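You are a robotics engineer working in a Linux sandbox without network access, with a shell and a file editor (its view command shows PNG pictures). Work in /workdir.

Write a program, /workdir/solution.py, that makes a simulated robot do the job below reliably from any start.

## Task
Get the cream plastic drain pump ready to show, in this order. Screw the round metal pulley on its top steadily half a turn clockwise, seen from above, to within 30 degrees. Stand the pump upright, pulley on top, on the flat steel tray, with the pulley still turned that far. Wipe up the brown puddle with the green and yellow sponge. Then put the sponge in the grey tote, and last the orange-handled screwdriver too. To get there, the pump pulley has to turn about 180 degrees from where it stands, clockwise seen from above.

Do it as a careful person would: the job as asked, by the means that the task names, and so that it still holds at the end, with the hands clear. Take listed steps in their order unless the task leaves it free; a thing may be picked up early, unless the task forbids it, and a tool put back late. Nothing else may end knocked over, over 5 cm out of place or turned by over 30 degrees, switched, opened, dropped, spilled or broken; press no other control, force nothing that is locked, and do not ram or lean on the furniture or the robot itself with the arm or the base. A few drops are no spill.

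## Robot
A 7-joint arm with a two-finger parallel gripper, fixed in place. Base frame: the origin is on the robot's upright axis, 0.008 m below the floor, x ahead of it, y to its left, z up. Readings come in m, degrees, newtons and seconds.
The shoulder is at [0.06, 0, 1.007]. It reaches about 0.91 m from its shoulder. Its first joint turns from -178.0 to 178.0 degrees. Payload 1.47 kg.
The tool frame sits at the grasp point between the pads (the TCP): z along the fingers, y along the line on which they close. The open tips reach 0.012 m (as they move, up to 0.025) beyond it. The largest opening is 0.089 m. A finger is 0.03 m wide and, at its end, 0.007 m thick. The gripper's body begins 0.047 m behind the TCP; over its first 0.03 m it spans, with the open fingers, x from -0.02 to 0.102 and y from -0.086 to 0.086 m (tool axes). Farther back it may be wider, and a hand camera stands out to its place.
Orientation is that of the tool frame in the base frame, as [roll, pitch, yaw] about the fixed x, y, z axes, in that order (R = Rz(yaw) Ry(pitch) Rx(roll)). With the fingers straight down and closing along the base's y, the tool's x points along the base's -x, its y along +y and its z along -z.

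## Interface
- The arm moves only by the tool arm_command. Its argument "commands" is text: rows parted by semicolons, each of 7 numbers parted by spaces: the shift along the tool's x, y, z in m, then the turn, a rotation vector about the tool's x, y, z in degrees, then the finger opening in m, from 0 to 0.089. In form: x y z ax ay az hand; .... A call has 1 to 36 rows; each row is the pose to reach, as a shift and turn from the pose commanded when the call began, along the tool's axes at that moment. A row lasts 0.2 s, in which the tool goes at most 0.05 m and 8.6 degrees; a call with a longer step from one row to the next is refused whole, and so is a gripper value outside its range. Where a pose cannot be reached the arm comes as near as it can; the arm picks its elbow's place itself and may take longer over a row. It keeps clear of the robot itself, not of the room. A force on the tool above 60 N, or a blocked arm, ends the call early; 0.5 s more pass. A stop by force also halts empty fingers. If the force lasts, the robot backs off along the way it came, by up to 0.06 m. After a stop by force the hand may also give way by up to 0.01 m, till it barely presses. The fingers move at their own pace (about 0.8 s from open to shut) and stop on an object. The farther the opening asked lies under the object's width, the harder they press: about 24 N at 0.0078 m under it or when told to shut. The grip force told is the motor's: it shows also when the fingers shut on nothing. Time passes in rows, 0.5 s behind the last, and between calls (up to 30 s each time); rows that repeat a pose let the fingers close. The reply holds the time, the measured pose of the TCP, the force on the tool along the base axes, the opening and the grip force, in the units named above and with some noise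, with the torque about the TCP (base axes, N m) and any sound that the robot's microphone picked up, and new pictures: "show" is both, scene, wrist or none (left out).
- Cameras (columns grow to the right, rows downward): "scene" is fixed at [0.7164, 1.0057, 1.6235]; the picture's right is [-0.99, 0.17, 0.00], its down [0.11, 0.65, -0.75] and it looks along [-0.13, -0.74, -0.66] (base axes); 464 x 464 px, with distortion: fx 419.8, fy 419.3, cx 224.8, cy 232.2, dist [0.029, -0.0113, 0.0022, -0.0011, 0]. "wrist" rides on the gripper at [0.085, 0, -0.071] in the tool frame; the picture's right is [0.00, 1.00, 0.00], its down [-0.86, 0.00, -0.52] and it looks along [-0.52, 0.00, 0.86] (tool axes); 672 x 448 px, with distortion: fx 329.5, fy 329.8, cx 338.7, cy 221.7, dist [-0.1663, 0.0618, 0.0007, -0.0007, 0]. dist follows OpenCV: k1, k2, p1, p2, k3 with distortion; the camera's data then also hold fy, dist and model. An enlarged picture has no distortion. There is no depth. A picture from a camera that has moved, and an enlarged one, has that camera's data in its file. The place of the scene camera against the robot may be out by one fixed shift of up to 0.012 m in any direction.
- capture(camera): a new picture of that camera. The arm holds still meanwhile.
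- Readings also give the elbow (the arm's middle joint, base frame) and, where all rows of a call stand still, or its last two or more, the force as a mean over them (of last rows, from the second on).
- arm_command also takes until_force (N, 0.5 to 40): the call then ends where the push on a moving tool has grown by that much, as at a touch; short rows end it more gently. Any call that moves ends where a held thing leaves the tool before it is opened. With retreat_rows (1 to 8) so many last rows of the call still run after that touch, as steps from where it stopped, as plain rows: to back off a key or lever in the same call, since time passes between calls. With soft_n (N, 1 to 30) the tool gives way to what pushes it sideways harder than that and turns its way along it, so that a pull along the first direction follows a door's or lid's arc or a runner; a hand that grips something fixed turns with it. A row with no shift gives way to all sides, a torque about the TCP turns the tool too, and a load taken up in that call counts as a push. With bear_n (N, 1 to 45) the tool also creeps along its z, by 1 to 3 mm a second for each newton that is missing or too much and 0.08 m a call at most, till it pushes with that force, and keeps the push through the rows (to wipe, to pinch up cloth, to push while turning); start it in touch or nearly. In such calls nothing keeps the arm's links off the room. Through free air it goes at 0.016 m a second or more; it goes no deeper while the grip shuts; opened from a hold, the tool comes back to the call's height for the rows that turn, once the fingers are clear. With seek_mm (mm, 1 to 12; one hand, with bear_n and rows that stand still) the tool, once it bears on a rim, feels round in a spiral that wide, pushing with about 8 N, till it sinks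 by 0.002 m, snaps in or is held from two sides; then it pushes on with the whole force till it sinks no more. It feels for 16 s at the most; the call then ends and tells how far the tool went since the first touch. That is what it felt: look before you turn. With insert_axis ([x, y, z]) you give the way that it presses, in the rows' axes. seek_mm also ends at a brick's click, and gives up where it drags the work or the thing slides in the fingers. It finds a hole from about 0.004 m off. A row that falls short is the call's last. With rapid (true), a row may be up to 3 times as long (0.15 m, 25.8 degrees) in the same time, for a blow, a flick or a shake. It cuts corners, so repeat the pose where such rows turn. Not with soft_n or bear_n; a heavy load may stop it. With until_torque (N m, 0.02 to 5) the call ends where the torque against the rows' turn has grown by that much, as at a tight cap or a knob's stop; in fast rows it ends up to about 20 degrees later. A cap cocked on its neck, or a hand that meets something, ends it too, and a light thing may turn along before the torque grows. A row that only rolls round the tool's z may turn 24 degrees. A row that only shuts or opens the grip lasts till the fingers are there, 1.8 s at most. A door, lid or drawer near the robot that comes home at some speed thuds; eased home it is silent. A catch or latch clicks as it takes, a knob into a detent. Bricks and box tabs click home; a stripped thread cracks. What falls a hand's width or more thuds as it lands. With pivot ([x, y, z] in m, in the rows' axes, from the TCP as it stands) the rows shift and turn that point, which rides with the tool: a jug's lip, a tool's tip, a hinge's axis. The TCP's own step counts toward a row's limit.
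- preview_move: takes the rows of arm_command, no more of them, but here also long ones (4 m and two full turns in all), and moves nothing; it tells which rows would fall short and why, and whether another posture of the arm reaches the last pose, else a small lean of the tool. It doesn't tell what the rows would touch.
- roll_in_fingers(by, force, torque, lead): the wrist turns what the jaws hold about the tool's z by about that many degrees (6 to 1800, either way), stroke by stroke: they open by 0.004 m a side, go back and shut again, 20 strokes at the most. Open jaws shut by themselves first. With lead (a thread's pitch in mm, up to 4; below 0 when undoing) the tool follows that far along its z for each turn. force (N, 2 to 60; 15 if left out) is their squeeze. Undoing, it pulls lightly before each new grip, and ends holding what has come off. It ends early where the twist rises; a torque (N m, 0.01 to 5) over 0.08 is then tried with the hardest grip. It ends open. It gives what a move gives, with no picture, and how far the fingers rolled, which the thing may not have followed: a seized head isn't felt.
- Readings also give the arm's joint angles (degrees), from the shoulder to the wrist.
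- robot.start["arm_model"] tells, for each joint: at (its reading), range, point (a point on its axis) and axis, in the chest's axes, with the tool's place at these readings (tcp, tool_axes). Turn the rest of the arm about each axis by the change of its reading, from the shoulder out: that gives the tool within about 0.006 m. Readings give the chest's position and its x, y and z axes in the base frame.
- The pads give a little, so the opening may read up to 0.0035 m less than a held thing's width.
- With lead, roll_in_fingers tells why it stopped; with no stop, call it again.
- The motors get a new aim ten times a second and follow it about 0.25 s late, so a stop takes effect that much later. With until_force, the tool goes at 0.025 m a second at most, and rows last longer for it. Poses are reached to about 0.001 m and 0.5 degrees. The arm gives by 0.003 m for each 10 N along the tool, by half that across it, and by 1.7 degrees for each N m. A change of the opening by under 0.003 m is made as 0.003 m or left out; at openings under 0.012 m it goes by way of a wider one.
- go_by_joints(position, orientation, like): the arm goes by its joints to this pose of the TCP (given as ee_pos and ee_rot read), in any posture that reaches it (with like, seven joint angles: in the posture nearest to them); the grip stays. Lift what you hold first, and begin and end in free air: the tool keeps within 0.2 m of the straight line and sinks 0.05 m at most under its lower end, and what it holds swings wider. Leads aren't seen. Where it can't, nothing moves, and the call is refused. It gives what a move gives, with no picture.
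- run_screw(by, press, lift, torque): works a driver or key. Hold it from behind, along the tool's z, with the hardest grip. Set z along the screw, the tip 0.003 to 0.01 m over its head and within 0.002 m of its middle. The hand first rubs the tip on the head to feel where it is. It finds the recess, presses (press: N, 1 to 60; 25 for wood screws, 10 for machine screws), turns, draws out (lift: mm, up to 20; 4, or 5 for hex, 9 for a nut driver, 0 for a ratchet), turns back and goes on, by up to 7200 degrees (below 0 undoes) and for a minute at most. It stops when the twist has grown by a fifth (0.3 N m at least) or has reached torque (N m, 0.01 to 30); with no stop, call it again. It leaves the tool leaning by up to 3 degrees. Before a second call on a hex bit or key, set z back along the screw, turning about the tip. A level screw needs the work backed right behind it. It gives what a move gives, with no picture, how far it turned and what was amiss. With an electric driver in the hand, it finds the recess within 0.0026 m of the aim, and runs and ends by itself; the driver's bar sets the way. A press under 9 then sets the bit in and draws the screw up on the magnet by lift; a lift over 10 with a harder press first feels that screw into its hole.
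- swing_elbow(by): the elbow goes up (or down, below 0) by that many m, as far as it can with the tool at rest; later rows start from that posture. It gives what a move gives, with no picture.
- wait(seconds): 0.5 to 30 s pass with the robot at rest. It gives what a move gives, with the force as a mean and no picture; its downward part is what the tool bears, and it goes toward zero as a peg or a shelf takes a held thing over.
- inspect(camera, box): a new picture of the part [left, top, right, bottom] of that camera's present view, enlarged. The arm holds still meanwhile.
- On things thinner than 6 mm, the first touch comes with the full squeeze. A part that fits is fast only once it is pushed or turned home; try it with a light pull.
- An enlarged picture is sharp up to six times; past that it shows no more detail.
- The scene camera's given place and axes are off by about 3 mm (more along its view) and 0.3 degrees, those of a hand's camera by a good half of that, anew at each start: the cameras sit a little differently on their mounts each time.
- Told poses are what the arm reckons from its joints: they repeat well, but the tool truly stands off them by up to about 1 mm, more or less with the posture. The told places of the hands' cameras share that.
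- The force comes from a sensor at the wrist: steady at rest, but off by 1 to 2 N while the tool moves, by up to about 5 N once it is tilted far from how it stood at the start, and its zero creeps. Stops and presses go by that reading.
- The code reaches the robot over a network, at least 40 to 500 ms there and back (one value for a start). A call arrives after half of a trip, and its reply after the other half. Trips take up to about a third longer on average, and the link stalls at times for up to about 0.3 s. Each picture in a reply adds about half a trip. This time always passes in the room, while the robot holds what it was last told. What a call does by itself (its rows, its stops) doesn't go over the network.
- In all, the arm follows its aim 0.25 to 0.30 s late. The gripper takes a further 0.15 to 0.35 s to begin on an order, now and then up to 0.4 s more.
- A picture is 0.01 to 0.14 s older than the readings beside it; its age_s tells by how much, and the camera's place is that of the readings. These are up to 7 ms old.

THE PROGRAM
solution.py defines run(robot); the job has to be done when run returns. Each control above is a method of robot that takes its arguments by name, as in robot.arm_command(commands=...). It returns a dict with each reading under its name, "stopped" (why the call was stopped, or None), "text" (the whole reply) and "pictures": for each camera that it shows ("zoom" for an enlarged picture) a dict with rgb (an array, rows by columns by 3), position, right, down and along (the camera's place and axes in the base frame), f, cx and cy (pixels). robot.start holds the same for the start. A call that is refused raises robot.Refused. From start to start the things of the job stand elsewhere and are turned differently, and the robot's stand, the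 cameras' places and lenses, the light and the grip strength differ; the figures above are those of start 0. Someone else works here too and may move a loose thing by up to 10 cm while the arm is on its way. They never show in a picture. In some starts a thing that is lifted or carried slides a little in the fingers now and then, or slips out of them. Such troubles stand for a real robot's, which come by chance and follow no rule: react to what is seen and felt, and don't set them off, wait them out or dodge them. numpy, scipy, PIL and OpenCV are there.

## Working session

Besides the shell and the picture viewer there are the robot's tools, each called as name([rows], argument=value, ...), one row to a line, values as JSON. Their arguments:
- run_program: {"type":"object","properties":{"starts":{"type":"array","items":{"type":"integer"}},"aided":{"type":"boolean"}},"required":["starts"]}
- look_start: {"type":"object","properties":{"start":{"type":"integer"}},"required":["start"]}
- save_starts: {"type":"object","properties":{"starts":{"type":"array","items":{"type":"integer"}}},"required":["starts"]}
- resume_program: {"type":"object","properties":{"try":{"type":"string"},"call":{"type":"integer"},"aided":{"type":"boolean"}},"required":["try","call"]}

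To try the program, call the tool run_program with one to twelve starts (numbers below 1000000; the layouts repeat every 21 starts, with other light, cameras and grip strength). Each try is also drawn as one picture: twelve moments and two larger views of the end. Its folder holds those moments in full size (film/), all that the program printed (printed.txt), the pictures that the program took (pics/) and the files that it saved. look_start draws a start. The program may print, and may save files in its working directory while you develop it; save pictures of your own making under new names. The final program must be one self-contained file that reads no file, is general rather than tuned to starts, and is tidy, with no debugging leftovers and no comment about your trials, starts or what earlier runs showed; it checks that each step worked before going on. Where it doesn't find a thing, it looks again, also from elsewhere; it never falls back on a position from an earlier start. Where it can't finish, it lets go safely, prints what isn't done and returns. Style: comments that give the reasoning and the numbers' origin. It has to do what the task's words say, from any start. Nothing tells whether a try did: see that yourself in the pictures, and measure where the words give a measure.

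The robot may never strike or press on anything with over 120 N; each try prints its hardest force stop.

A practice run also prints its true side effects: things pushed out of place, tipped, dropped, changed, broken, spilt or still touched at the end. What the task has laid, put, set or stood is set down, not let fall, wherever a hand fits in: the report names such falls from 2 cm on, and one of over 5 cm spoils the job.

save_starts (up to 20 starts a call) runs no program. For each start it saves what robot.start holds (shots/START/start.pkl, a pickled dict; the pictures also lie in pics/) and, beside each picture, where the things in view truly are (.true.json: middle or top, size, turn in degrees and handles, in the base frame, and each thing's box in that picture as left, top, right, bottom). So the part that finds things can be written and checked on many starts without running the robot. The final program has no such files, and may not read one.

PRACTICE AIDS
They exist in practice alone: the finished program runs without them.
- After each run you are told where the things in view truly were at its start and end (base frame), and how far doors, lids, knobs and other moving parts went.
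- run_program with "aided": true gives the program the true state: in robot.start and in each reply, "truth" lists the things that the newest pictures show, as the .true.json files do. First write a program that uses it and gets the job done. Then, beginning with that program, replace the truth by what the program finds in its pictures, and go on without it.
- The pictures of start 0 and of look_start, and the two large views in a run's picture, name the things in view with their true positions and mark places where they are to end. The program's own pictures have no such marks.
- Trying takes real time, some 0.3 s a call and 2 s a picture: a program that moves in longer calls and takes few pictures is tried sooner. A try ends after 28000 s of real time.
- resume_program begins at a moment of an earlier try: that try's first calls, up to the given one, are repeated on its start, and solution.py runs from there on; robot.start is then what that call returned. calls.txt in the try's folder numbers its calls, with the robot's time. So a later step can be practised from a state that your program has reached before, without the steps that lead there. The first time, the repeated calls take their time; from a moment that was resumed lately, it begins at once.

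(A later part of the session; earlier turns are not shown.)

```bash
cd /workdir && wc -l dev/p*.py && cat dev/build.sh && cat dev/p3_find.py
```

```text
  216 dev/p1_arm.py
  155 dev/p2_cam.py
  223 dev/p3_find.py
  330 dev/p4_plan.py
  510 dev/p5_job.py
 1434 total
#!/bin/bash
cd /workdir
if [ "$1" = final ]; then cat dev/p[0-9]*.py | grep -v '#DBG' > solution.py; else cat dev/p[0-9]*.py dev/dbg.py > solution.py; fi
python3 -m py_compile solution.py && wc -l solution.py; rm -rf __pycache__


# ------------------------------------------------------------------ the things and how to find them

# The things' own measures. Heights count from what they stand on; halves are along and across.
PULLEY_RADIUS, PULLEY_TOP = 0.029, 0.136
FOOT_RADIUS, NOZZLE_RADIUS, HOUSING_TOP, BOLT_TOP = 0.064, 0.125, 0.095, 0.08
TRAY_HALF, TRAY_RIM, TRAY_FLOOR = np.array([0.14, 0.07]), 0.011, 0.002
TOTE_HALF, TOTE_RIM, TOTE_FLOOR = np.array([0.2, 0.15]), 0.12, 0.004
TOTE_LIP, TOTE_INSIDE = 0.0125, np.array([0.1825, 0.1325])
SPONGE_HALF, SPONGE_HEIGHT = np.array([0.047, 0.032]), 0.031
HANDLE_RADIUS, HANDLE_HALF, DRIVER_TIP = 0.016, 0.054, 0.15  # from the handle's middle


@dataclass
class Found:
    """Where a thing lies. Of the screwdriver: the handle's middle and the way to the tip."""
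    xy: np.ndarray
    yaw: float
    score: float = 1.0
    points: np.ndarray = None  # of a coloured patch: its square millimetres
    half: np.ndarray = None  # and half its length and width


def patch(x0, x1, y0, y1, step=0.002):
    xs, ys = (np.linspace(a, b, int(abs(b - a) / step) + 1) for a, b in ((x0, x1), (y0, y1)))
    return np.stack(np.meshgrid(xs, ys), axis=-1).reshape(-1, 2)


def ring(inner, outer):
    points = patch(-outer, outer, -outer, outer, outer / 12.5)
    distance = np.linalg.norm(points, axis=1)
    return points[(distance >= inner) & (distance <= outer)]


def frame(x0, x1, y):
    return np.vstack([patch(x0, x1, -y, -y), patch(x0, x1, y, y), patch(x0, x0, -y, y), patch(x1, x1, -y, y)])


def box_pattern(half, insets):
    """Edges along four sides, short of the rounded corners, round a plain floor."""
    x, y = half
    end = np.vstack([patch(x - inset, x - inset, 0.015 - y, y - 0.015) for inset in insets])
    side = np.vstack([patch(0.015 - x, x - 0.015, y - inset, y - inset) for inset in insets])
    return [[("edge", end, 0)], [("edge", -end, 0)], [("edge", side, 90)], [("edge", -side, 90)],
            [("plain", patch(0.025 - x, x - 0.025, 0.025 - y, y - 0.025, 0.01), 0)]]


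# A pattern is a list of features that all have to be there. A feature is the mean over its parts,
# and a part is a layer, points in the thing's own frame and, for edges, their normal.
TRAY_PATTERN = box_pattern(TRAY_HALF, [0.0, 0.002])
# The plain top of the tote's lip keeps its inner edge from being taken for the outer one.
LIP_MIDDLE = TOTE_HALF - TOTE_LIP / 2
TOTE_PATTERN = box_pattern(TOTE_HALF, [0.0, TOTE_LIP]) + [[("plain", frame(-LIP_MIDDLE[0], *LIP_MIDDLE), 0)]]
# The pulley mirrors the blue sky and has a dark bore. Its arcs are pooled, as a bolt may blur one.
PULLEY_ARCS = [("edge", PULLEY_RADIUS * heading(a + np.arange(-20, 21, 5)).T, a) for a in range(0, 360, 45)]
PULLEY_PATTERN = [PULLEY_ARCS[0::2], PULLEY_ARCS[1::2],
                  [("blue", ring(0.009, 0.024), 0)], [("mark", ring(0, 0.004), 0)]]
# The screwdriver: an orange end, a black sleeve, an orange collar and a thin shaft.
DRIVER_PATTERN = [[("orange", patch(-0.051, -0.039, -0.012, 0.012), 0)],
                  [("not_orange", frame(-0.059, -0.033, 0.02), 0)],
                  [("black", patch(-0.034, 0.022, -0.011, 0.011), 0)],
                  [("orange", patch(0.028, 0.047, -0.01, 0.01), 0)],
                  [("not_orange", frame(0.022, 0.054, 0.016), 0)],
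                  [("edge", patch(0.056, 0.13, -0.003, 0.003, 0.006), 90), ("mark", patch(0.056, 0.14, 0, 0), 0)]]


@dataclass
class Looks:
    height: float  # of the face that is looked for
    least: float  # the score that it has to reach
    pattern: list = None
    yaws: range = range(1)
    colour: str = None  # for a patch of colour, in place of a pattern
    sizes: tuple = ((0, 0), (1, 1))  # its least and greatest half length and width


# A place that lacks one feature scores 0.42 at the most (see rating). Things known by faint edges
# alone never come near 1, and are asked for less. The sponge's sizes allow for its lying on edge.
THINGS = dict(pulley=Looks(PULLEY_TOP, 0.45, PULLEY_PATTERN),
              tray=Looks(TRAY_RIM - 0.002, 0.42, TRAY_PATTERN, range(0, 180, 3)),
              tote=Looks(TOTE_RIM, 0.35, TOTE_PATTERN, range(0, 180, 2)),
              screwdriver=Looks(HANDLE_RADIUS, 0.47, DRIVER_PATTERN, range(0, 360, 5)),
              sponge=Looks(SPONGE_HEIGHT - 0.002, 0.45, colour="green_or_yellow",
                           sizes=((0.035, 0.012), (0.062, 0.042))),
              puddle=Looks(0.0, 0.6, colour="brown"))


def rating(features):
    """Half the features' mean and half the weakest of them: 1 for a perfect fit."""
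    return (features.mean(axis=0) + features.min(axis=0)) / 2


def feature_maps(chart, pattern, yaw):
    return np.array([np.mean([chart.mean_over(name, turned(points, yaw), normal + yaw)
                              for name, points, normal in feature], axis=0) for feature in pattern])


def features_at(chart, pattern, xy, yaw):
    return np.array([np.mean([chart.sample(name, turned(points, yaw) + xy, normal + yaw).mean()
                              for name, points, normal in feature]) for feature in pattern])


def polished(chart, pattern, xy, yaw):
    """The best fit next to a pose, as its mean, place and yaw. The search runs in mm and degrees."""
    seed = np.array([*1000 * xy, yaw])
    fit = optimize.minimize(lambda pose: -features_at(chart, pattern, pose[:2] / 1000, pose[2]).mean(), seed,
                            method="Nelder-Mead",
                            options=dict(initial_simplex=seed + 2 * np.eye(4, 3), xatol=0.1, fatol=3e-4))
    return -fit.fun, fit.x[:2] / 1000, float(fit.x[2])


def match(pictures, looks, z, near, within):
    """The best place for a pattern: searched on a 4 mm map, refined on a 2 mm map."""
    pattern = looks.pattern
    size = max(np.linalg.norm(points, axis=1).max() for feature in pattern for _, points, _ in feature)
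    coarse = Map(pictures, near, within + size, z, 0.004)
    allowed = coarse.distance(near) <= within
    _, xy, yaw = max(((*coarse.best(rating(feature_maps(coarse, pattern, yaw)), allowed), yaw) for yaw in looks.yaws),
                     key=lambda fit: fit[0])
    # The coarse map may take a neighbouring edge for the right one, or one end for the other.
    fine, fits = Map(pictures, xy, size + 0.02, z, 0.002), []
    for way in (yaw, (yaw + 180) % 360):
        if way in looks.yaws:
            way = polished(fine, pattern, xy, way)[2]
            _, place = fine.best(feature_maps(fine, pattern, way).mean(axis=0), fine.distance(xy) < 0.02)
            fits.append(polished(fine, pattern, place, way))
    _, xy, yaw = max(fits, key=lambda fit: fit[0])
    GROUPS[:] = [*features_at(coarse, pattern, xy, yaw), abs(fits[0][0] - fits[-1][0])]  #DBG
    return Found(xy, yaw, float(rating(features_at(coarse, pattern, xy, yaw))))


def colour_patch(pictures, looks, z, near, within):
    """The best patch of a colour: a core of 28 mm radius with mostly bare table round it, unlike a lawn."""
    coarse = Map(pictures, near, within + 0.09, z, 0.004)
    scores = (coarse.mean_over(looks.colour, ring(0, 0.028))
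              * ramp(coarse.mean_over("bare", ring(0.065, 0.09)), 0.1, 0.7))
    allowed = coarse.distance(near) <= within
    for _ in range(4):
        score, xy = coarse.best(scores, allowed)
        allowed &= coarse.distance(xy) > 0.06
        fine = Map(pictures, xy, 0.12, z, 0.001)
        mask = ndimage.binary_opening(fine.layer(looks.colour) > 0.5, iterations=2)
        # With the sponge's green face up, the yellow is its sides, which would widen the outline.
        green = ndimage.binary_opening(fine.layer("green") > 0.5, iterations=2) & mask
        core = fine.distance(xy) < 0.03
        labels, _ = ndimage.label(green if green[core].sum() > 0.7 * mask[core].sum() else mask)
        if labels[core].any():
            points = fine.xy[labels == 1 + np.bincount(labels[core])[1:].argmax()]
            centre, size, yaw = cv2.minAreaRect((1000 * points).astype(np.float32))
            half = np.array([max(size), min(size)]) / 2000
            if np.all((looks.sizes[0] < half) & (half < looks.sizes[1])):
                return Found(np.array(centre) / 1000, yaw + 90 * (size[1] > size[0]), score, points, half)
    return Found(near, 0.0, 0.0)


def find(name, pictures, floor, near, within, demand=1.0):
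    """The thing within that distance of a place, or None. Demand scales the score asked for."""
    looks = THINGS[name]
    found = (match if looks.pattern else colour_patch)(pictures, looks, floor + looks.height, near, within)
    log_found(name, found, found.score >= demand * looks.least)  #DBG
    return found if found.score >= demand * looks.least else None


def has_moved(name, picture, known, floor):
    """Whether a place up to 0.1 m away fits the thing better than the known one, give or take 15 mm.

    No score is asked for, since from next to the fingers only part of a thing may be in view.
    """
    looks = THINGS[name]
    pattern = looks.pattern or [[(looks.colour, turned(known.points - known.xy, -known.yaw), 0)]]
    chart = Map([picture], known.xy, 0.1 + DRIVER_TIP, floor + looks.height, 0.003)
    _, xy = chart.best(feature_maps(chart, pattern, known.yaw).mean(axis=0), chart.distance(known.xy) <= 0.1)
    print('   MOVED?', name, np.round(1000 * (xy - known.xy)), round(_, 2))  #DBG
    return np.linalg.norm(xy - known.xy) > 0.015


def table_height(pictures):
    """The height at which the wood's grain in neighbouring pictures of a sweep falls together."""
    def agreement(z, cell):
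        total = 0.0
        for pair in zip(pictures, pictures[1:]):
            middle = (pair[0]["position"] + pair[1]["position"]) / 2
            xy = grid(polar(bearing(middle), 0.75, z), 0.25, cell)  # where both look, within reach
            both = 1.0
            for picture in pair:
                rgb, seen = from_above(picture, xy, z)
                grey = np.log(rgb.mean(axis=2) + 20)
                detail = blurred(grey, 0.8) - blurred(grey, 3)
                both = both * seen * detail / np.sqrt(blurred(detail ** 2, 4) + 1e-4)
            total += both.mean()
        return total

    # A table is about 0.76 m high; 0.1 m either way leaves out the benches and the ground.
    rough = max(np.arange(0.66, 0.86, 0.008), key=lambda z: agreement(z, 0.005))
    return max(rough + np.arange(-0.007, 0.0075, 0.001), key=lambda z: agreement(z, 0.003))


def bolt_marks(picture, pulley, floor):
    """The housing's bolts by radius and degree: small spots, bluer than the cream plastic round them."""
    chart = Map([picture], pulley, 0.08, floor + BOLT_TOP, 0.001)
    rgb, seen = chart.views[0]
    blueness = np.log((rgb[..., 2] + 10) / (rgb[..., 0] + 10))
    # The heads are 10 mm across and stand about 48 mm from the axis.
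    spots = cv2.morphologyEx(blueness, cv2.MORPH_TOPHAT, cv2.getStructuringElement(cv2.MORPH_ELLIPSE, (15, 15)))
    chart.layers["bolt"] = blurred(ramp(spots, 0.15, 0.35), 1.5) * seen
    radii = np.arange(0.039, 0.058, 0.001)
    return chart.sample("bolt", pulley + radii[:, None, None] * heading(np.arange(360)).T)


def housing_turn(before, after, turns):
    """Which of these turns (anticlockwise) lays the earlier bolt marks on the later; 0 if none does."""
    overlap = np.array([(np.roll(before, turn, axis=1) * after).sum() for turn in turns])
    overlap /= np.linalg.norm(before) * np.linalg.norm(after) + 1e-6
    print('   bolts', turns[overlap.argmax()], overlap.max())  #DBG
    return float(turns[overlap.argmax()]) if overlap.max() > 0.45 else 0.0


def stain_left(pictures, puddle, table):
    """The square millimetres that are still wet, in the puddle's place or smeared up to 20 mm beyond."""
    chart = Map(pictures, puddle.xy, 0.11, table, 0.001)
    wet = chart.xy[ndimage.binary_opening(chart.layer("wet") > 0.5)]
    return wet[KDTree(puddle.points).query(wet)[0] < 0.02]
```

```bash
cd /workdir && cat dev/p5_job.py
```

```text
# ------------------------------------------------------------------ looking, taking and leaving

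TRAVEL = 0.2  # the TCP's height over the table on its way: with a load it clears the pump and the tote
TOUCH = 3.5  # just clear of the 2 N by which the force may read wrong in motion
TRIES = 7  # rounds of a step: the work, the check, and enough to spare for several mishaps
LEEWAY = 0.02  # a thing let go any higher would be dropped, not set down
SLACK = 0.005  # opened by this much beyond a thing's width, the pads just clear it
FARTHEST = 1.05  # from the shoulder: the arm's reach, and half a tote

# For a close look: the hand's height, at which the whole thing shows, and its offsets to the side.
# Things known by their edges are seen from two places, as a glare or a wall may hide an edge in one.
CLOSE_VIEWS = dict(pulley=(0.25, [0.0]), tray=(0.25, [-0.07, 0.07]), tote=(0.45, [-0.07, 0.07]),
                   screwdriver=(0.22, [-0.05, 0.05]), sponge=(TRAVEL, [0.0]), puddle=(TRAVEL, [0.0]))
# The things as blocks: offset along the thing, half sizes, top and rounding.
SHAPES = dict(pulley=[(0, ORIGIN, HOUSING_TOP, NOZZLE_RADIUS), (0, ORIGIN, TRAY_FLOOR + PULLEY_TOP, 0.045)],
              tray=[(0, TRAY_HALF, TRAY_RIM, 0)], tote=[(0, TOTE_HALF, TOTE_RIM, 0)],
              sponge=[(0, SPONGE_HALF, TOTE_FLOOR + SPONGE_HEIGHT, -FOAM_GIVE)],
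              screwdriver=[(0, (HANDLE_HALF - HANDLE_RADIUS, 0), 2 * HANDLE_RADIUS, HANDLE_RADIUS),
                           (0.1, (0.05, 0.004), 0.02, 0)])


def lookout(turn, distance):
    """A pose high over the table, from which the camera sees from the table's edge to beyond reach."""
    return polar(turn, distance, SHOULDER[2] + 0.25), hand(turn, 42)


class Unfinished(Exception):
    """A step cannot be done; the text says why."""


class Handler:
    """Keeps track of where the things are and of what the hand holds."""

    def __init__(self, robot):
        self.robot = robot
        self.arm = Arm(robot)
        self.table = None  # its height
        self.where = {}
        self.holding = None  # the name of what is in the hand
        self.pick = None  # and where it was taken
        self.missed_at = None  # the last place from which a thing seemed gone

    def rise(self):
        arm = self.arm
        if arm.position[2] < self.table + TRAVEL - 0.005:
            return arm.line(drawn_in(at(arm.position, self.table + TRAVEL), arm.axes))
        return None

    def unfold(self):
        """Get back into the plain posture, high over the table's near edge where the hand can swing."""
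        turn = bearing(self.arm.position)
        position = polar(turn, 0.52, self.table + 0.35)
        self.rise()
        self.arm.line(position)
        self.arm.unfold(position, hand(turn, 30))

    def travel(self, position, axes):
        """Up, and over everything to above this pose; more slowly with a load."""
        goal, step = at(position, max(position[2], self.table + TRAVEL)), 0.03 if self.holding else 0.04
        stopped = self.rise() or self.arm.arc(goal, axes, step)
        if stopped and self.arm.cramped():
            self.unfold()
            stopped = self.arm.arc(goal, axes, step)
        return stopped

    def picture(self):
        reply = self.robot.capture(camera="wrist")
        log_shot(self, reply)  #DBG
        return prepared(reply["pictures"]["wrist"], laden=self.holding is not None)

    def view(self, xy, height, aside=0.0, bank=0.0):
        """A picture from as nearly over a place as the arm gets. At a lean of 31 the camera looks down."""
        if not self.holding:
            self.rise()
            self.arm.opening = OPEN
            if self.arm.cramped():
                self.unfold()
        turn = bearing(xy) + np.degrees(aside / radius(xy))
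        for lean in range(35, 56):
            axes = hand(turn, lean, bank)
            # Held back by a quarter of its height, the hand has the place above the fingers in the picture.
            position = polar(turn, radius(xy) - height / 4 - (lean - 35) * 0.005, self.table + height)
            if stretch(position, axes) <= EASY_STRETCH - 0.01:
                break
        self.travel(position, axes)
        return self.picture()

    def survey(self, names):
        """Sweep the camera over all that is within reach; for what is missing, again from farther out."""
        for turns, distance in ((range(-90, 91, 30), 0.47), (range(135, -136, -30), 0.56)):
            pictures = []
            for turn in turns:
                self.arm.arc(*lookout(turn, distance))
                pictures.append(self.picture())
            if self.table is None:
                self.table = table_height(pictures)
            found = {name: find(name, pictures, self.table, SHOULDER[:2], FARTHEST) for name in names}
            self.where.update({name: thing for name, thing in found.items() if thing})
            names = [name for name in names if not found[name]]
            if not names:
                return
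        raise Unfinished("I cannot find the " + " or the ".join(names))

    def locate(self, name, half_hidden=False):
        """Look at a thing from close by. If it is gone, look from higher up, and then everywhere."""
        # It is sought a little farther than the 0.1 m by which it may have been moved. Half hidden,
        # it may also score less, and is then first sought where it was.
        searches = [(0.13, 1.0), (0.02, 0.7), (0.13, 0.7)] if half_hidden else [(0.13, 1.0)]
        height, sides = CLOSE_VIEWS[name]
        for attempt in range(4):
            near = self.where[name].xy
            pictures = [self.view(near, height, aside) for aside in sides]
            found = next(filter(None, (find(name, pictures, self.table, near, *search) for search in searches)), None)
            if found and np.linalg.norm(found.xy - near) < 0.03:  # else it was seen too much from the side
                self.where[name] = found
                return found
            if not found and attempt < 2:
                found = find(name, [self.view(near, 0.42, aside) for aside in (-0.15, 0.15)], self.table, near, 0.3)
            if found:
                self.where[name] = found
            else:
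                self.survey([name])
        raise Unfinished(f"I cannot make out the {name} from close by")

    def feel(self, xy, z):
        """By how much the fingertips meet something above the height z; infinite if they meet nothing."""
        arm = self.arm
        for lean in range(0, 66, 5):
            probe = Place(Grip(lean, depth=0.0, width=0.02, height=0.0, opening=0.02), xy, z, bearing(xy))
            if probe.in_reach(EASY_STRETCH):
                break
        position, axes = probe.pose()
        arm.opening = probe.grip.opening
        # The camera gives heights to a few mm, so the touch comes well within this slow stretch.
        touched = (not (self.travel(position, axes) or arm.line(drawn_in(position + 0.025 * UP, axes)))
                   and arm.line(position - 0.02 * UP, step=0.003, until_force=TOUCH))
        excess = arm.measured()[0][2] - position[2]
        print('   FEEL', lean, round(excess, 4), round(z + excess, 4))  #DBG
        self.rise()
        return excess if touched else np.inf

    def floor_under(self, name):
        return self.table + TRAY_FLOOR * inside(self.where[name].xy, self.where["tray"], TRAY_HALF)

    def blocks(self, *names):
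        blocks = []
        for name in names:
            thing = self.where[name]
            for ahead, half, top, rounding in SHAPES[name]:
                xy = thing.xy + ahead * heading(thing.yaw)
                blocks.append(Block(xy, thing.yaw, np.array(half), self.table + top, rounding))
        return blocks

    def is_gone(self, name):
        """A glance on the way in. It is overruled where a proper look has since found the thing unmoved."""
        known = self.where[name]
        overruled = self.missed_at is not None and np.linalg.norm(known.xy - self.missed_at) < 0.01
        if overruled or not has_moved(name, self.picture(), known, self.pick.floor):
            return False
        self.missed_at = known.xy
        return True

    def approach(self, name, pick):
        """Bring the open fingers round a thing. False if something is in the way or the thing is gone."""
        arm = self.arm
        position, axes = replace(pick, floor=pick.floor + pick.grip.sink).pose()
        # The hand comes in halfway between from above and along its fingers.
        over = drawn_in(position + 0.045 * (UP - axes[:, 2]), axes)
        self.pick, arm.opening = pick, OPEN
        if self.travel(over, axes) or arm.line(over) or self.is_gone(name):
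            return False
        # Counting on from the measured place cancels the arm's sag and what earlier stops have left.
        arm.position, arm.opening = arm.measured()[0], pick.grip.opening
        if arm.line(position, step=0.005, until_force=TOUCH + 1):
            if np.linalg.norm(arm.position - position) > 0.006:
                arm.line(over)
                return False
            arm.line(arm.position + 0.002 * UP)  # so near the goal it has only brushed the table
        # From down here the screwdriver is seen too flat; the width of the grip tells of that.
        if name != "screwdriver" and self.is_gone(name):
            arm.line(over)
            return False
        return True

    def grasp(self, name):
        """Close on the thing, and check by the opening that it is held at the planned place."""
        arm, grip = self.arm, self.pick.grip
        if grip.sink:  # a banked hand sinks as it closes, so that its lower finger slides in along the table
            for opening in np.linspace(grip.opening, grip.width + SLACK, 4)[1:]:
                arm.fingers(opening)
                arm.line(arm.position - grip.sink / 3 * UP)
        arm.fingers(grip.width if name == "sponge" else 0.0)
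        if arm.grips() and abs(arm.reply["width"] - grip.width) < 0.007:  # twice what the pads give
            self.holding = name
        else:
            self.release()
        return self.holding is not None

    def holds(self):
        """Whether the thing is still in the hand. If it has slipped out, it is next sought under the hand."""
        if self.holding and not self.arm.grips():
            print(f"The {self.holding} has slipped out of the fingers.")
            self.where[self.holding].xy = self.arm.position[:2]
            self.holding = None
        return self.holding is not None

    def release(self):
        """Open and back out the way that the hand comes in."""
        arm = self.arm
        arm.fingers(self.pick.grip.opening)
        self.holding = None
        arm.line(drawn_in(arm.position + 0.025 * (UP - arm.axes[:, 2]), arm.axes, HARD_STRETCH), step=0.012)

    def lift(self, toward, blocks):
        """Lift what was just taken. It may lie at the table's edge, so if there is room go inward too."""
        arm = self.arm
        height, way = self.table + TRAVEL - arm.position[2], toward - self.pick.xy
        shift = at(way * height / max(height, np.linalg.norm(way)), height)  # at 45 degrees at the flattest
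        shift = drawn_in(arm.position + shift, arm.axes) - arm.position
        gaps = clearance(self.pick.cloud() + np.linspace(0, 1, 15)[:, None, None] * shift, blocks)
        print('   LIFT', np.round(shift, 3), gaps[0].round(3), gaps.min().round(3))  #DBG
        return arm.line(arm.position + shift) if gaps.min() > AMPLE / 2 else self.rise()

    def set_down(self, place, leeway=LEEWAY):
        """Lower what is held till it touches. Let go if that is no more than leeway above the place's floor."""
        arm = self.arm
        position, axes = place.pose()
        if not self.holds() or self.travel(position, axes) or not self.holds():
            return
        # The long way down allows for more error in the force; the last 8 mm are felt more finely.
        if not arm.line(position + 0.004 * UP, step=0.005, until_force=TOUCH + 1):
            arm.line(position - 0.004 * UP, step=0.002, until_force=TOUCH - 0.5)
        if self.holds() and arm.position[2] - position[2] < leeway:
            self.where[self.holding].xy = place.xy
            self.release()
        self.rise()

    def put_back(self):
        """If something is still held, leave it where it was taken, on whatever it meets there."""
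        if self.holds():
            self.set_down(self.pick, leeway=TRAVEL)
        if self.holds():
            raise Unfinished(f"the way is blocked for the {self.holding}")

    def let_go(self):
        """After a step that cannot be done: empty the hand without dropping anything, and get clear."""
        if self.holds():
            self.set_down(self.pick, leeway=TRAVEL)
        if self.holds():
            self.arm.line(at(self.arm.position, self.table), step=0.004, until_force=TOUCH)
            self.release()
        if self.table is not None:
            self.rise()


# ------------------------------------------------------------------ the job


class Job(Handler):
    def __init__(self, robot):
        super().__init__(robot)
        self.turn = 0.0  # of the pulley against the housing, clockwise
        self.marks = None  # the housing's bolts as last seen, and the turn at that time
        self.pump_spot = None  # where the pump last stood flat on the table
        self.bare_spot = None  # table that is free once the sponge is gone

    def get_bearings(self):
        """Find all things, and feel the table's height on the tray's floor, which is flat and bare."""
        self.arm.unfold(*lookout(bearing(self.arm.position), 0.47))
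        self.survey(list(THINGS))
        self.pump_spot = self.where["pulley"].xy
        self.bare_spot = (self.where["puddle"].xy + self.where["sponge"].xy) / 2
        for _ in range(3):
            error = self.feel(self.locate("tray").xy, self.table + TRAY_FLOOR)
            if error < TRAY_RIM:  # else the fingers have met something other than its floor, or nothing
                self.table += error
                return
        raise Unfinished("the tray is not where the camera puts it")

    def check_housing(self):
        """The pulley shows no mark, so its turn is the hand's, less what the housing has crept along."""
        pulley = self.locate("pulley")
        marks = bolt_marks(self.view(pulley.xy, CLOSE_VIEWS["pulley"][0]), pulley.xy, self.floor_under("pulley"))
        if self.marks:
            before, turn_then = self.marks
            # At most it has followed the hand all the way; 20 degrees are added for knocks.
            least, most = sorted([0, round(turn_then - self.turn)])
            self.turn += housing_turn(before, marks, np.arange(least - 20, most + 21))
        self.marks = marks, self.turn
        print('   TURN', self.turn, log_truth('pump pulley', 'now'), log_truth('drain pump', 'yaw'))  #DBG

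    def turn_pulley(self, near_enough=10):
        """Aims at a third of the 30 degrees allowed, leaving the rest for the error of the count."""
        for _ in range(TRIES):
            self.check_housing()
            if abs(180 - self.turn) < near_enough:
                return
            plan = stroke_plan(self.where["pulley"].xy, self.floor_under("pulley"), 180 - self.turn)
            if not plan:
                raise Unfinished("the pulley is out of reach")
            if self.approach("pulley", plan[0]):
                self.make_strokes(*plan)
            else:
                self.marks = None  # moved as a whole, the pump may face elsewhere with its pulley unchanged
        raise Unfinished(f"the pulley has turned by about {self.turn:.0f} degrees")

    def make_strokes(self, pick, stroke, count):
        def swing(step, press=0.0):
            return [pick.grip.pose(pick.xy, pick.floor - press, pick.yaw - turn)
                    for turn in np.linspace(0, stroke, int(abs(stroke) / step) + 2)]

        arm = self.arm
        for index in range(count):
            if index and arm.follow(swing(6)[::-1]):
                break
            if not self.grasp("pulley"):
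                return
            # A steady 15 degrees a second. Aiming 0.7 mm low presses the foot on the table with some 3 N.
            stopped = arm.follow(swing(3, press=0.0007))
            self.turn += wrap(pick.yaw - angle_of(arm.measured()[1][:, 0]))
            arm.fingers(pick.grip.opening)
            self.holding = None
            print('   TURN', self.turn, log_truth('pump pulley', 'now', arm.reply), log_truth('drain pump', 'yaw', arm.reply))  #DBG
            if stopped:
                break
        self.release()

    def stand_pump(self):
        for _ in range(TRIES + 2):  # a pump on the rim takes two rounds
            tray, pulley = self.locate("tray", half_hidden=True), self.locate("pulley")
            # Near the middle, a foot that is not flat on the floor rides on the rim, which is 9 mm higher.
            # That lifts the pulley by half as much at least; half of that again tells the two apart.
            if (inside(pulley.xy, tray, [TRAY_HALF[0] - FOOT_RADIUS - 0.01, 0.02])
                    and abs(self.feel(pulley.xy, self.table + TRAY_FLOOR + PULLEY_TOP)) < 0.0025):
                self.turn_pulley(near_enough=20)  # only looks, unless the turn was lost on the way
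                return
            if not inside(pulley.xy, tray, TRAY_HALF + FOOT_RADIUS):
                self.pump_spot = pulley.xy
                self.carry_pump(tray.xy, self.table + TRAY_FLOOR)
            else:  # taken askew from the rim it would not fit into the tray: stand it up straight first
                self.carry_pump(self.pump_spot, self.table)
        raise Unfinished("the pump does not stand flat on the tray")

    def carry_pump(self, xy, floor):
        """By the pulley, over its weight, and with no turn of the hand, so that the pulley keeps its own."""
        arm, start = self.arm, self.where["pulley"].xy
        for lean in range(20, 66, 5):  # the more upright the hand, the more of the pads is on the rim
            pick = Place(pulley_grip(lean), start, self.floor_under("pulley"), (bearing(start) + bearing(xy)) / 2)
            place = replace(pick, xy=xy, floor=floor)
            if pick.in_reach(EASY_STRETCH - 0.005) and place.in_reach(EASY_STRETCH - 0.005):
                break
        print('   CARRY', lean, xy)  #DBG
        marks, self.marks = self.marks, None  # they only hold if the pump is neither moved nor dropped
        if not self.approach("pulley", pick):
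            return
        empty = arm.upward_force()
        if not self.grasp("pulley"):
            return
        goal = place.pose()[0]
        over = goal + (self.table + TRAY_RIM + 0.015 - floor) * UP  # the foot clears the rim by 15 mm
        stopped = arm.line(at(arm.position, over[2]), step=0.008) or arm.line(over, step=0.015)
        arm.upward_force()  # a pause, so that no swing is taken for the touch
        if self.holds():
            arm.line(at(arm.position if stopped else goal, goal[2] - 0.01), step=0.003, until_force=TOUCH - 0.5)
            # Go on by millimetres until the floor bears all but a third of the pump's 4.7 N.
            for _ in range(12):
                if arm.upward_force() > empty - 1.5:
                    break
                arm.line(arm.position - 0.001 * UP)
        if self.holds():
            self.marks = marks
        self.where["pulley"].xy = xy + (arm.position - goal)[:2]
        self.release()

    def take_sponge(self):
        for _ in range(TRIES):
            self.locate("screwdriver")  # it lies close to sponge and puddle
            sponge, blocks = self.locate("sponge"), self.blocks("pulley", "tray", "tote", "screwdriver")
            pick = sponge_pick(sponge, self.floor_under("sponge"), blocks)
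            if not pick:
                raise Unfinished("the sponge is out of reach")
            print('   PICK', pick.grip.lean, pick.grip.bank, pick.roll())  #DBG
            if self.approach("sponge", pick) and self.grasp("sponge"):
                self.lift(self.bare_spot, blocks)
            if self.holds():
                return
        raise Unfinished("I cannot get hold of the sponge")

    def wipe(self, points):
        arm = self.arm
        path = wipe_path(points, replace(self.pick.grip, bank=0.0), self.table,
                         self.blocks("pulley", "tray", "tote", "screwdriver"))
        if not path:
            raise Unfinished("the sponge cannot get at the puddle")
        print('   WIPE', path[0].roll(), np.round([p.xy for p in path], 3).tolist())  #DBG
        down, axes = path[0].pose()
        if self.travel(down, axes) or arm.line(drawn_in(down + 0.04 * UP, axes, HARD_STRETCH)):
            return
        arm.line(down - 0.005 * UP, step=0.003, until_force=TOUCH)
        # 3 mm past the touch presses the foam flat; 5 mm of squash still leave the fingers 4 mm clear.
        level = max(arm.position[2] - 0.003, down[2] - 0.005)
        for place in path:
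            if not self.holds() or arm.line(at(place.pose()[0], level), step=0.012):
                return

    def wipe_puddle(self):
        self.locate("tote")  # now, as a held sponge will hide much of the picture
        puddle = self.locate("puddle")
        wet = puddle.points
        for _ in range(TRIES):
            if not self.holds():
                self.take_sponge()
            self.wipe(wet)
            # Banked to either side, the camera sees past the sponge.
            pictures = [self.view(puddle.xy, TRAVEL, bank=bank) for bank in (20, -20) if self.holds()]
            if self.holds():
                before, wet = len(wet), stain_left(pictures, puddle, self.table)
                print('   LEFT', len(wet), len(puddle.points))  #DBG
                if len(wet) < 0.005 * len(puddle.points):  # no more than a knot in the wood may show
                    return
                if len(wet) > before / 2:  # it sits badly in the fingers, or something is in its way
                    self.put_back()
        raise Unfinished("some of the puddle is left")

    def in_tote(self, name):
        tote = self.locate("tote")
        return inside(self.locate(name).xy, tote, TOTE_INSIDE)

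    def stow_sponge(self):
        snagged = False
        for _ in range(TRIES):
            if not self.holds():
                if self.in_tote("sponge"):
                    return
                self.take_sponge()
            place = sponge_place(self.pick.grip, self.where["tote"], self.table, share=not snagged)
            if not place:
                raise Unfinished("the tote is out of reach")
            print('   PLACE', place.xy, place.roll(), place.gap)  #DBG
            self.set_down(place)
            snagged |= self.holds()
            self.put_back()
        raise Unfinished("the sponge is not in the tote")

    def stow_driver(self):
        gap = 0.007  # just over the cameras' error; twice as much once the way down has been blocked
        for _ in range(TRIES + 2):  # drawing it nearer may take two rounds
            if self.in_tote("screwdriver"):
                return
            driver, blocks = self.where["screwdriver"], self.blocks("pulley", "tray", "tote")
            # Beside the sponge; failing that on it; failing that wherever the hand just fits.
            for contents, least in ((self.blocks("sponge"), gap), ([], gap), ([], 0.0)):
                plans = DriverPlans(self.where["tote"], self.table, blocks, contents, least)
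                if plan := plans.carry(driver):
                    self.carry_driver(*plan, blocks, LEEWAY if contents else LEEWAY / 2 + SPONGE_HEIGHT)
                    break
                if plan := plans.draw(driver, self.bare_spot):
                    self.draw_driver(*plan)
                    break
            else:
                raise Unfinished("I find no way to reach the screwdriver and take it to the tote")
            if self.holds():
                gap = 0.014
                self.put_back()
        raise Unfinished("the screwdriver is not in the tote")

    def carry_driver(self, pick, place, blocks, leeway):
        print('   PICK', pick.grip.lean, pick.grip.bank, pick.grip.depth, pick.roll(), 'PLACE', place.xy, place.roll(), place.gap)  #DBG
        if self.approach("screwdriver", pick) and self.grasp("screwdriver"):
            self.lift(self.bare_spot, blocks)
            self.set_down(place, leeway)

    def draw_driver(self, pick, path, lying):
        print('   DRAW', pick.grip.width, pick.grip.lean, pick.grip.bank, pick.grip.depth, pick.roll(), lying)  #DBG
        if self.approach("screwdriver", pick) and self.grasp("screwdriver"):
            self.arm.follow([place.pose() for place in path])
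            if self.holds():
                self.arm.line(self.arm.position - (path[-1].floor - self.table) * UP, step=0.002, until_force=TOUCH)
                self.where["screwdriver"] = lying
            self.arm.fingers(pick.grip.width + SLACK)  # any wider, the lower finger would meet the table
            self.arm.line(self.arm.position - 0.02 * self.arm.axes[:, 2], step=0.005)
            self.release()

    def check_pump(self):
        """A last look, which leaves the hand clear. 10 mm are more than two looks differ by."""
        left_at = self.where["pulley"].xy
        if np.linalg.norm(self.locate("pulley").xy - left_at) > 0.01:
            self.marks = None
            self.stand_pump()


def run(robot):
    job = Job(robot)
    steps = [("find the things", job.get_bearings),
             ("turn the pulley", job.turn_pulley),
             ("stand the pump on the tray", job.stand_pump),
             ("wipe up the puddle", job.wipe_puddle),
             ("put the sponge in the tote", job.stow_sponge),
             ("put the screwdriver in the tote", job.stow_driver),
             ("check that the pump still stands on the tray", job.check_pump)]
    for index, (name, step) in enumerate(steps):
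        try:
            step()
        except (Unfinished, robot.Refused) as reason:
            print(f"Stopped: {reason}. Not done: " + "; ".join(name for name, _ in steps[index:]) + ".")
            job.let_go()
            return
        print(f"Done: {name}.")
```

```bash
cd /workdir && cat dev/p2_cam.py; cat dev/ev2.py; cat dev/dbg.py
```

```text
# ------------------------------------------------------------------ maps from pictures

# What the hand hides in the left half of the wrist picture, in pixels: the open finger, and a
# finger with something held. The right half is its mirror image.
FINGER_OUTLINE = np.array([[0, 448], [0, 425], [80, 378], [125, 362], [178, 266], [218, 264], [238, 318],
                           [222, 380], [200, 430], [339, 430], [339, 448]])
LADEN_OUTLINE = np.array([[30, 448], [165, 350], [215, 255], [240, 255], [240, 0], [339, 0], [339, 448]])


def prepared(picture, laden=False):
    """The picture with a mask of its clear part, and with colour cast and brightness evened out.

    Most of what is pale and not burnt out is bleached wood, which serves as a grey of level 200.
    """
    rgb = picture["rgb"].astype(np.float32)
    clear = np.ones(rgb.shape[:2], np.uint8)
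    left = LADEN_OUTLINE if laden else FINGER_OUTLINE
    for side in (left, [677, 0] + left * [-1, 1]):
        cv2.fillPoly(clear, [side], 0)
    low, high = rgb.min(axis=2), rgb.max(axis=2)
    pale = (low > 0.6 * high) & (low > np.median(low)) & (high < 250)
    if pale.sum() > 1000:
        rgb /= np.median(rgb[pale] / rgb[pale].mean(axis=1, keepdims=True), axis=0)
    return dict(picture, rgb=rgb * (200 / max(np.percentile(rgb.mean(axis=2), 85), 1)), clear=clear)


def project(picture, points):
    """Columns and rows of points, by OpenCV's lens model."""
    offset = points - picture["position"]
    depth = np.maximum(offset @ picture["along"], 1e-3)
    x, y = offset @ picture["right"] / depth, offset @ picture["down"] / depth
    k1, k2, p1, p2, k3 = picture.get("dist", np.zeros(5))
    r2 = x * x + y * y
    gain = 1 + r2 * (k1 + r2 * (k2 + r2 * k3))
    x, y = (x * gain + 2 * p1 * x * y + p2 * (r2 + 2 * x * x),
            y * gain + p1 * (r2 + 2 * y * y) + 2 * p2 * x * y)
    return picture["cx"] + picture["f"] * x, picture["cy"] + picture.get("fy", picture["f"]) * y


def grid(centre, half, cell):
    steps = np.arange(-round(half / cell), round(half / cell) + 1) * cell
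    return np.stack(np.meshgrid(centre[0] + steps, centre[1] + steps), axis=-1)


def blurred(layer, cells):
    return cv2.GaussianBlur(layer, (0, 0), cells)


def from_above(picture, xy, z):
    """The colours of a level grid at height z, and which of its cells the picture shows."""
    maps = [m.astype(np.float32) for m in project(picture, at(xy, z))]
    # Smoothed to the size of a cell first, so that neither grain nor fine print makes false edges.
    pixels_per_cell = (xy[0, 1, 0] - xy[0, 0, 0]) * picture["f"] / (picture["position"][2] - z)
    smooth = blurred(picture["rgb"], max(0.6, 0.35 * pixels_per_cell))
    rgb = cv2.remap(smooth, *maps, cv2.INTER_LINEAR, borderMode=cv2.BORDER_REPLICATE)
    return rgb, cv2.remap(picture["clear"], *maps, cv2.INTER_NEAREST) > 0


def ramp(value, zero, one):
    return np.clip((value - zero) / (one - zero), 0, 1)


def edges(rgb):
    """Edges as complex numbers of twice their normal's angle, so that it is all one which side is darker.

    Their size levels off at 1 above a contrast of 9 %: a grey rim counts as much as a hard shadow.
    """
    log = np.log(rgb + 20)
    dx, dy = cv2.Sobel(log, -1, 1, 0, scale=0.25), cv2.Sobel(log, -1, 0, 1, scale=0.25)
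    doubled = (dx * dx - dy * dy).mean(axis=2) + 2j * (dx * dy).mean(axis=2)
    return doubled / (np.abs(doubled) + 0.09 ** 2)


def along_normal(values, normal):
    """Of edges: +1 where they have that normal, -1 where they cross it. Other layers pass unchanged."""
    if np.iscomplexobj(values):
        cos, sin = heading(2 * normal).astype(np.float32)
        return values.real * cos + values.imag * sin
    return values


def hues(rgb, low, high):
    """1 for a clear colour with a hue in that range. Wood and its shadows have a saturation under 0.2."""
    hue, saturation, value = cv2.split(cv2.cvtColor(rgb, cv2.COLOR_RGB2HSV))
    within = ramp((high - low) / 2 - np.abs(wrap(hue - (low + high) / 2)), -3, 3)
    return within * ramp(saturation, 0.2, 0.36) * ramp(value * saturation, 8, 16)


def dark_marks(rgb, cell):
    """1 where a dot or line some 7 mm across is a quarter darker than what lies round it."""
    grey = np.log(rgb.mean(axis=2) + 20)
    return ramp(blurred(grey, 0.007 / cell) - grey, 0.0, 0.25)


def orange(rgb, cell):
    """Orange, with white highlights of up to 8 mm on it filled in."""
    size = 2 * round(0.004 / cell) + 1
    return cv2.morphologyEx(hues(rgb, 0, 50), cv2.MORPH_CLOSE, np.ones((size, size), np.uint8))


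# Hues on the colour wheel: red 0, yellow 60, green 120, blue 240. Levels go by the wood's 200.
LAYERS = dict(
    edge=lambda rgb, cell: edges(rgb),
    plain=lambda rgb, cell: 1 - np.abs(edges(rgb)),
    mark=dark_marks,
    orange=orange,
    not_orange=lambda rgb, cell: 1 - orange(rgb, cell),
    bare=lambda rgb, cell: 1 - hues(rgb, 0, 175),
    green=lambda rgb, cell: hues(rgb, 105, 175),
    green_or_yellow=lambda rgb, cell: hues(rgb, 105, 175) + hues(rgb, 43, 70),
    blue=lambda rgb, cell: hues(rgb, 195, 235),
    brown=lambda rgb, cell: hues(rgb, -5, 46) * ramp(rgb.max(axis=2), 190, 150),
    # Liquid is a deep brown (saturation over 0.4), unlike the pale damp mark that a wipe leaves.
    wet=lambda rgb, cell: LAYERS["brown"](rgb, cell) * (rgb.min(axis=2) < 0.6 * rgb.max(axis=2)),
    black=lambda rgb, cell: ramp(rgb.max(axis=2), 170, 120) * (1 - hues(rgb, 0, 175)))


class Map:
    """A square of the level plane at height z. Its layers are means over the pictures that show a cell,
    so what lies in that plane stays sharp while glare and things at other heights fade."""

    def __init__(self, pictures, centre, half, z, cell):
        self.xy, self.cell = grid(centre, half, cell), cell
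        self.views = [from_above(picture, self.xy, z) for picture in pictures]
        self.count = sum(seen.astype(np.float32) for _, seen in self.views)
        self.layers = {}

    def layer(self, name):
        if name not in self.layers:
            total = sum(LAYERS[name](rgb, self.cell) * seen for rgb, seen in self.views)
            self.layers[name] = total / np.maximum(self.count, 1)
        return self.layers[name]

    def distance(self, xy):
        return np.linalg.norm(self.xy - xy, axis=2)

    def sample(self, name, points, normal=0.0):
        index = (points - self.xy[0, 0]) / self.cell
        values = ndimage.map_coordinates(self.layer(name), [index[..., 1], index[..., 0]], order=1)
        return along_normal(values, normal)

    def mean_over(self, name, points, normal=0.0):
        """For every cell, the layer's mean over these points laid round it."""
        index = np.round(points / self.cell).astype(int)
        reach = np.abs(index).max()
        kernel = np.zeros((2 * reach + 1,) * 2, np.float32)
        np.add.at(kernel, (index[:, 1] + reach, index[:, 0] + reach), 1 / len(points))
        return cv2.filter2D(along_normal(self.layer(name), normal), -1, kernel, borderType=cv2.BORDER_CONSTANT)

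    def best(self, score, allowed):
        score = np.where(allowed, score, -1)
        index = np.unravel_index(score.argmax(), score.shape)
        return float(score[index]), self.xy[index]
import os; os.environ['OMP_NUM_THREADS']=os.environ['OPENBLAS_NUM_THREADS']='1'
exec(open('/workdir/dev/runs.py').read())
cv2.setNumThreads(1)
from multiprocessing import Pool
EXC=[None]
_best=Map.best
def best(self,score,allowed):
    if EXC[0] is not None and self.cell>.003: allowed=allowed&(self.distance(EXC[0])>0.07)
    return _best(self,score,allowed)
wr=lambda d,p:(d+p/2)%p-p/2
Map.best=best
n=sys.argv[1]
def one(r):
    S=load(r); out=[]
    for k,x in enumerate(S):
        if not any(a==n for a,_ in x['found']): continue
        kind='survey' if 'survey' in x['tag'] else 'laden' if x['holding'] else 'view' if 'view' in x['tag'] else 'over' if x['w']>.085 else 'grip'
        cnt=7 if kind=='survey' else 2 if n in('tray','tote') or (x['p'][2]-x['tab']>.4) else 1
        if kind not in('survey','view'): continue
        P=[prepared(y['pic'],y['holding'] is not None) for y in S[k-cnt+1:k+1]]
        if n=='puddle': c,y=dict(x['found'])[n][0],0
        else: c,y,z=true(x['T'],n)
        near,w=(SHOULDER[:2],1.05) if kind=='survey' else (c+np.random.RandomState(k).uniform(-.01,.01,2),.13)
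        EXC[0]=None; f=find(n,P,x['tab'],near,w,-9); G=np.round(GROUPS,2); EXC[0]=c; g=find(n,P,x['tab'],near,w,-9)
        e=turned(f.xy-c,-(y if n in('screwdriver','tray') else bearing(c)))*1000
        out.append((kind,r[-11:],k,f.score,g.score,e[0],e[1],0 if n in('pulley','puddle') else wr(f.yaw-y,360 if n=='screwdriver' else 180),G,g.xy))
    return out
if __name__=='__main__':
    if len(sys.argv)>2: RUNS=sorted(glob.glob('/workdir/runs/'+sys.argv[2]))
    with Pool(os.cpu_count()) as p: R=sum(p.map(one,RUNS,1),[])
    for kind in ('survey','view','over','grip','laden'):
        Q=[q for q in R if q[0]==kind]
        if not Q: continue
        A=np.array([q[3:8] for q in Q]); print(n,kind,len(Q),'true',np.percentile(A[:,0],[0,10,50]).round(2),'false',np.percentile(A[:,1],[50,90,100]).round(2),'err med',np.median(A[:,2:],0).round(1),'min',A[:,2:].min(0).round(1),'max',A[:,2:].max(0).round(1))
        for q in sorted(Q,key=lambda q:q[3]-q[4])[:2]: print('     ',q[1],q[2],np.round(q[3:8],2),q[8],q[9])


# ---- development logging
import pickle, builtins, traceback
SHOTS=[]; TRUTH={}; GROUPS=[]
_LOG=open('log.txt','w')
def print(*a):
    builtins.print(*a,file=_LOG,flush=True)
    if not str(a[0]).startswith(('   ','Done')): builtins.print(*a)
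def tr(r):
    T={}
    for t in r.get('truth') or []: T.setdefault(t['name'],{}).update(t)
    return T
def log_move(a,stopped):
    r=a.reply; m=a.measured()
    print('   t=%.1f' % r['clock'], np.round(m[0], 4), 'err', np.round(1000 * (m[0] - a.position), 1), round(turn_between(a.axes, m[1]), 1), 'F', r['contact_force'], 'T', r['wrist_torque'], 'w', r['width'], r['finger_force'], np.round(r['joint angles']).astype(int).tolist(), (stopped or '')[:75])
def log_shot(job,r):
    T=tr(r); TRUTH.update(T); a=job.arm; m=a.measured()
    SHOTS.append(dict(pic=r['pictures']['wrist'],tag=[f.name for f in traceback.extract_stack() if f.filename.endswith('solution.py')][1:-2],p=m[0],R=m[1],w=a.reply['width'],truth=T,table=job.table,holding=job.holding,where={n:(f.xy,f.yaw) for n,f in job.where.items()},found=[]))
def log_found(name,f,ok):
    t=TRUTH.get(dict(pulley='pump pulley',tray='steel tray inside',tote='sale box',screwdriver='cross screwdriver',sponge='sponge').get(name),{})
    SHOTS[-1]['found'].append((name,f and (f.xy,f.yaw,f.score)))
    print(('   FOUND #%d' if ok else '   MISSED #%d')%(len(SHOTS)-1),name,f and (np.round(f.xy,4).tolist(),round(f.yaw),round(f.score,2),'' if f.half is None else np.round(f.half,3).tolist()),'true',t.get('handles',t.get('top',t.get('centre'))),t.get('yaw'))
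def log_truth(n,k,r=None): return (tr(r) if r else TRUTH).get(n,{}).get(k)
_run=run
def run(robot):
    try: _run(robot)
    finally: pickle.dump(SHOTS,open('shots.pkl','wb'))
```

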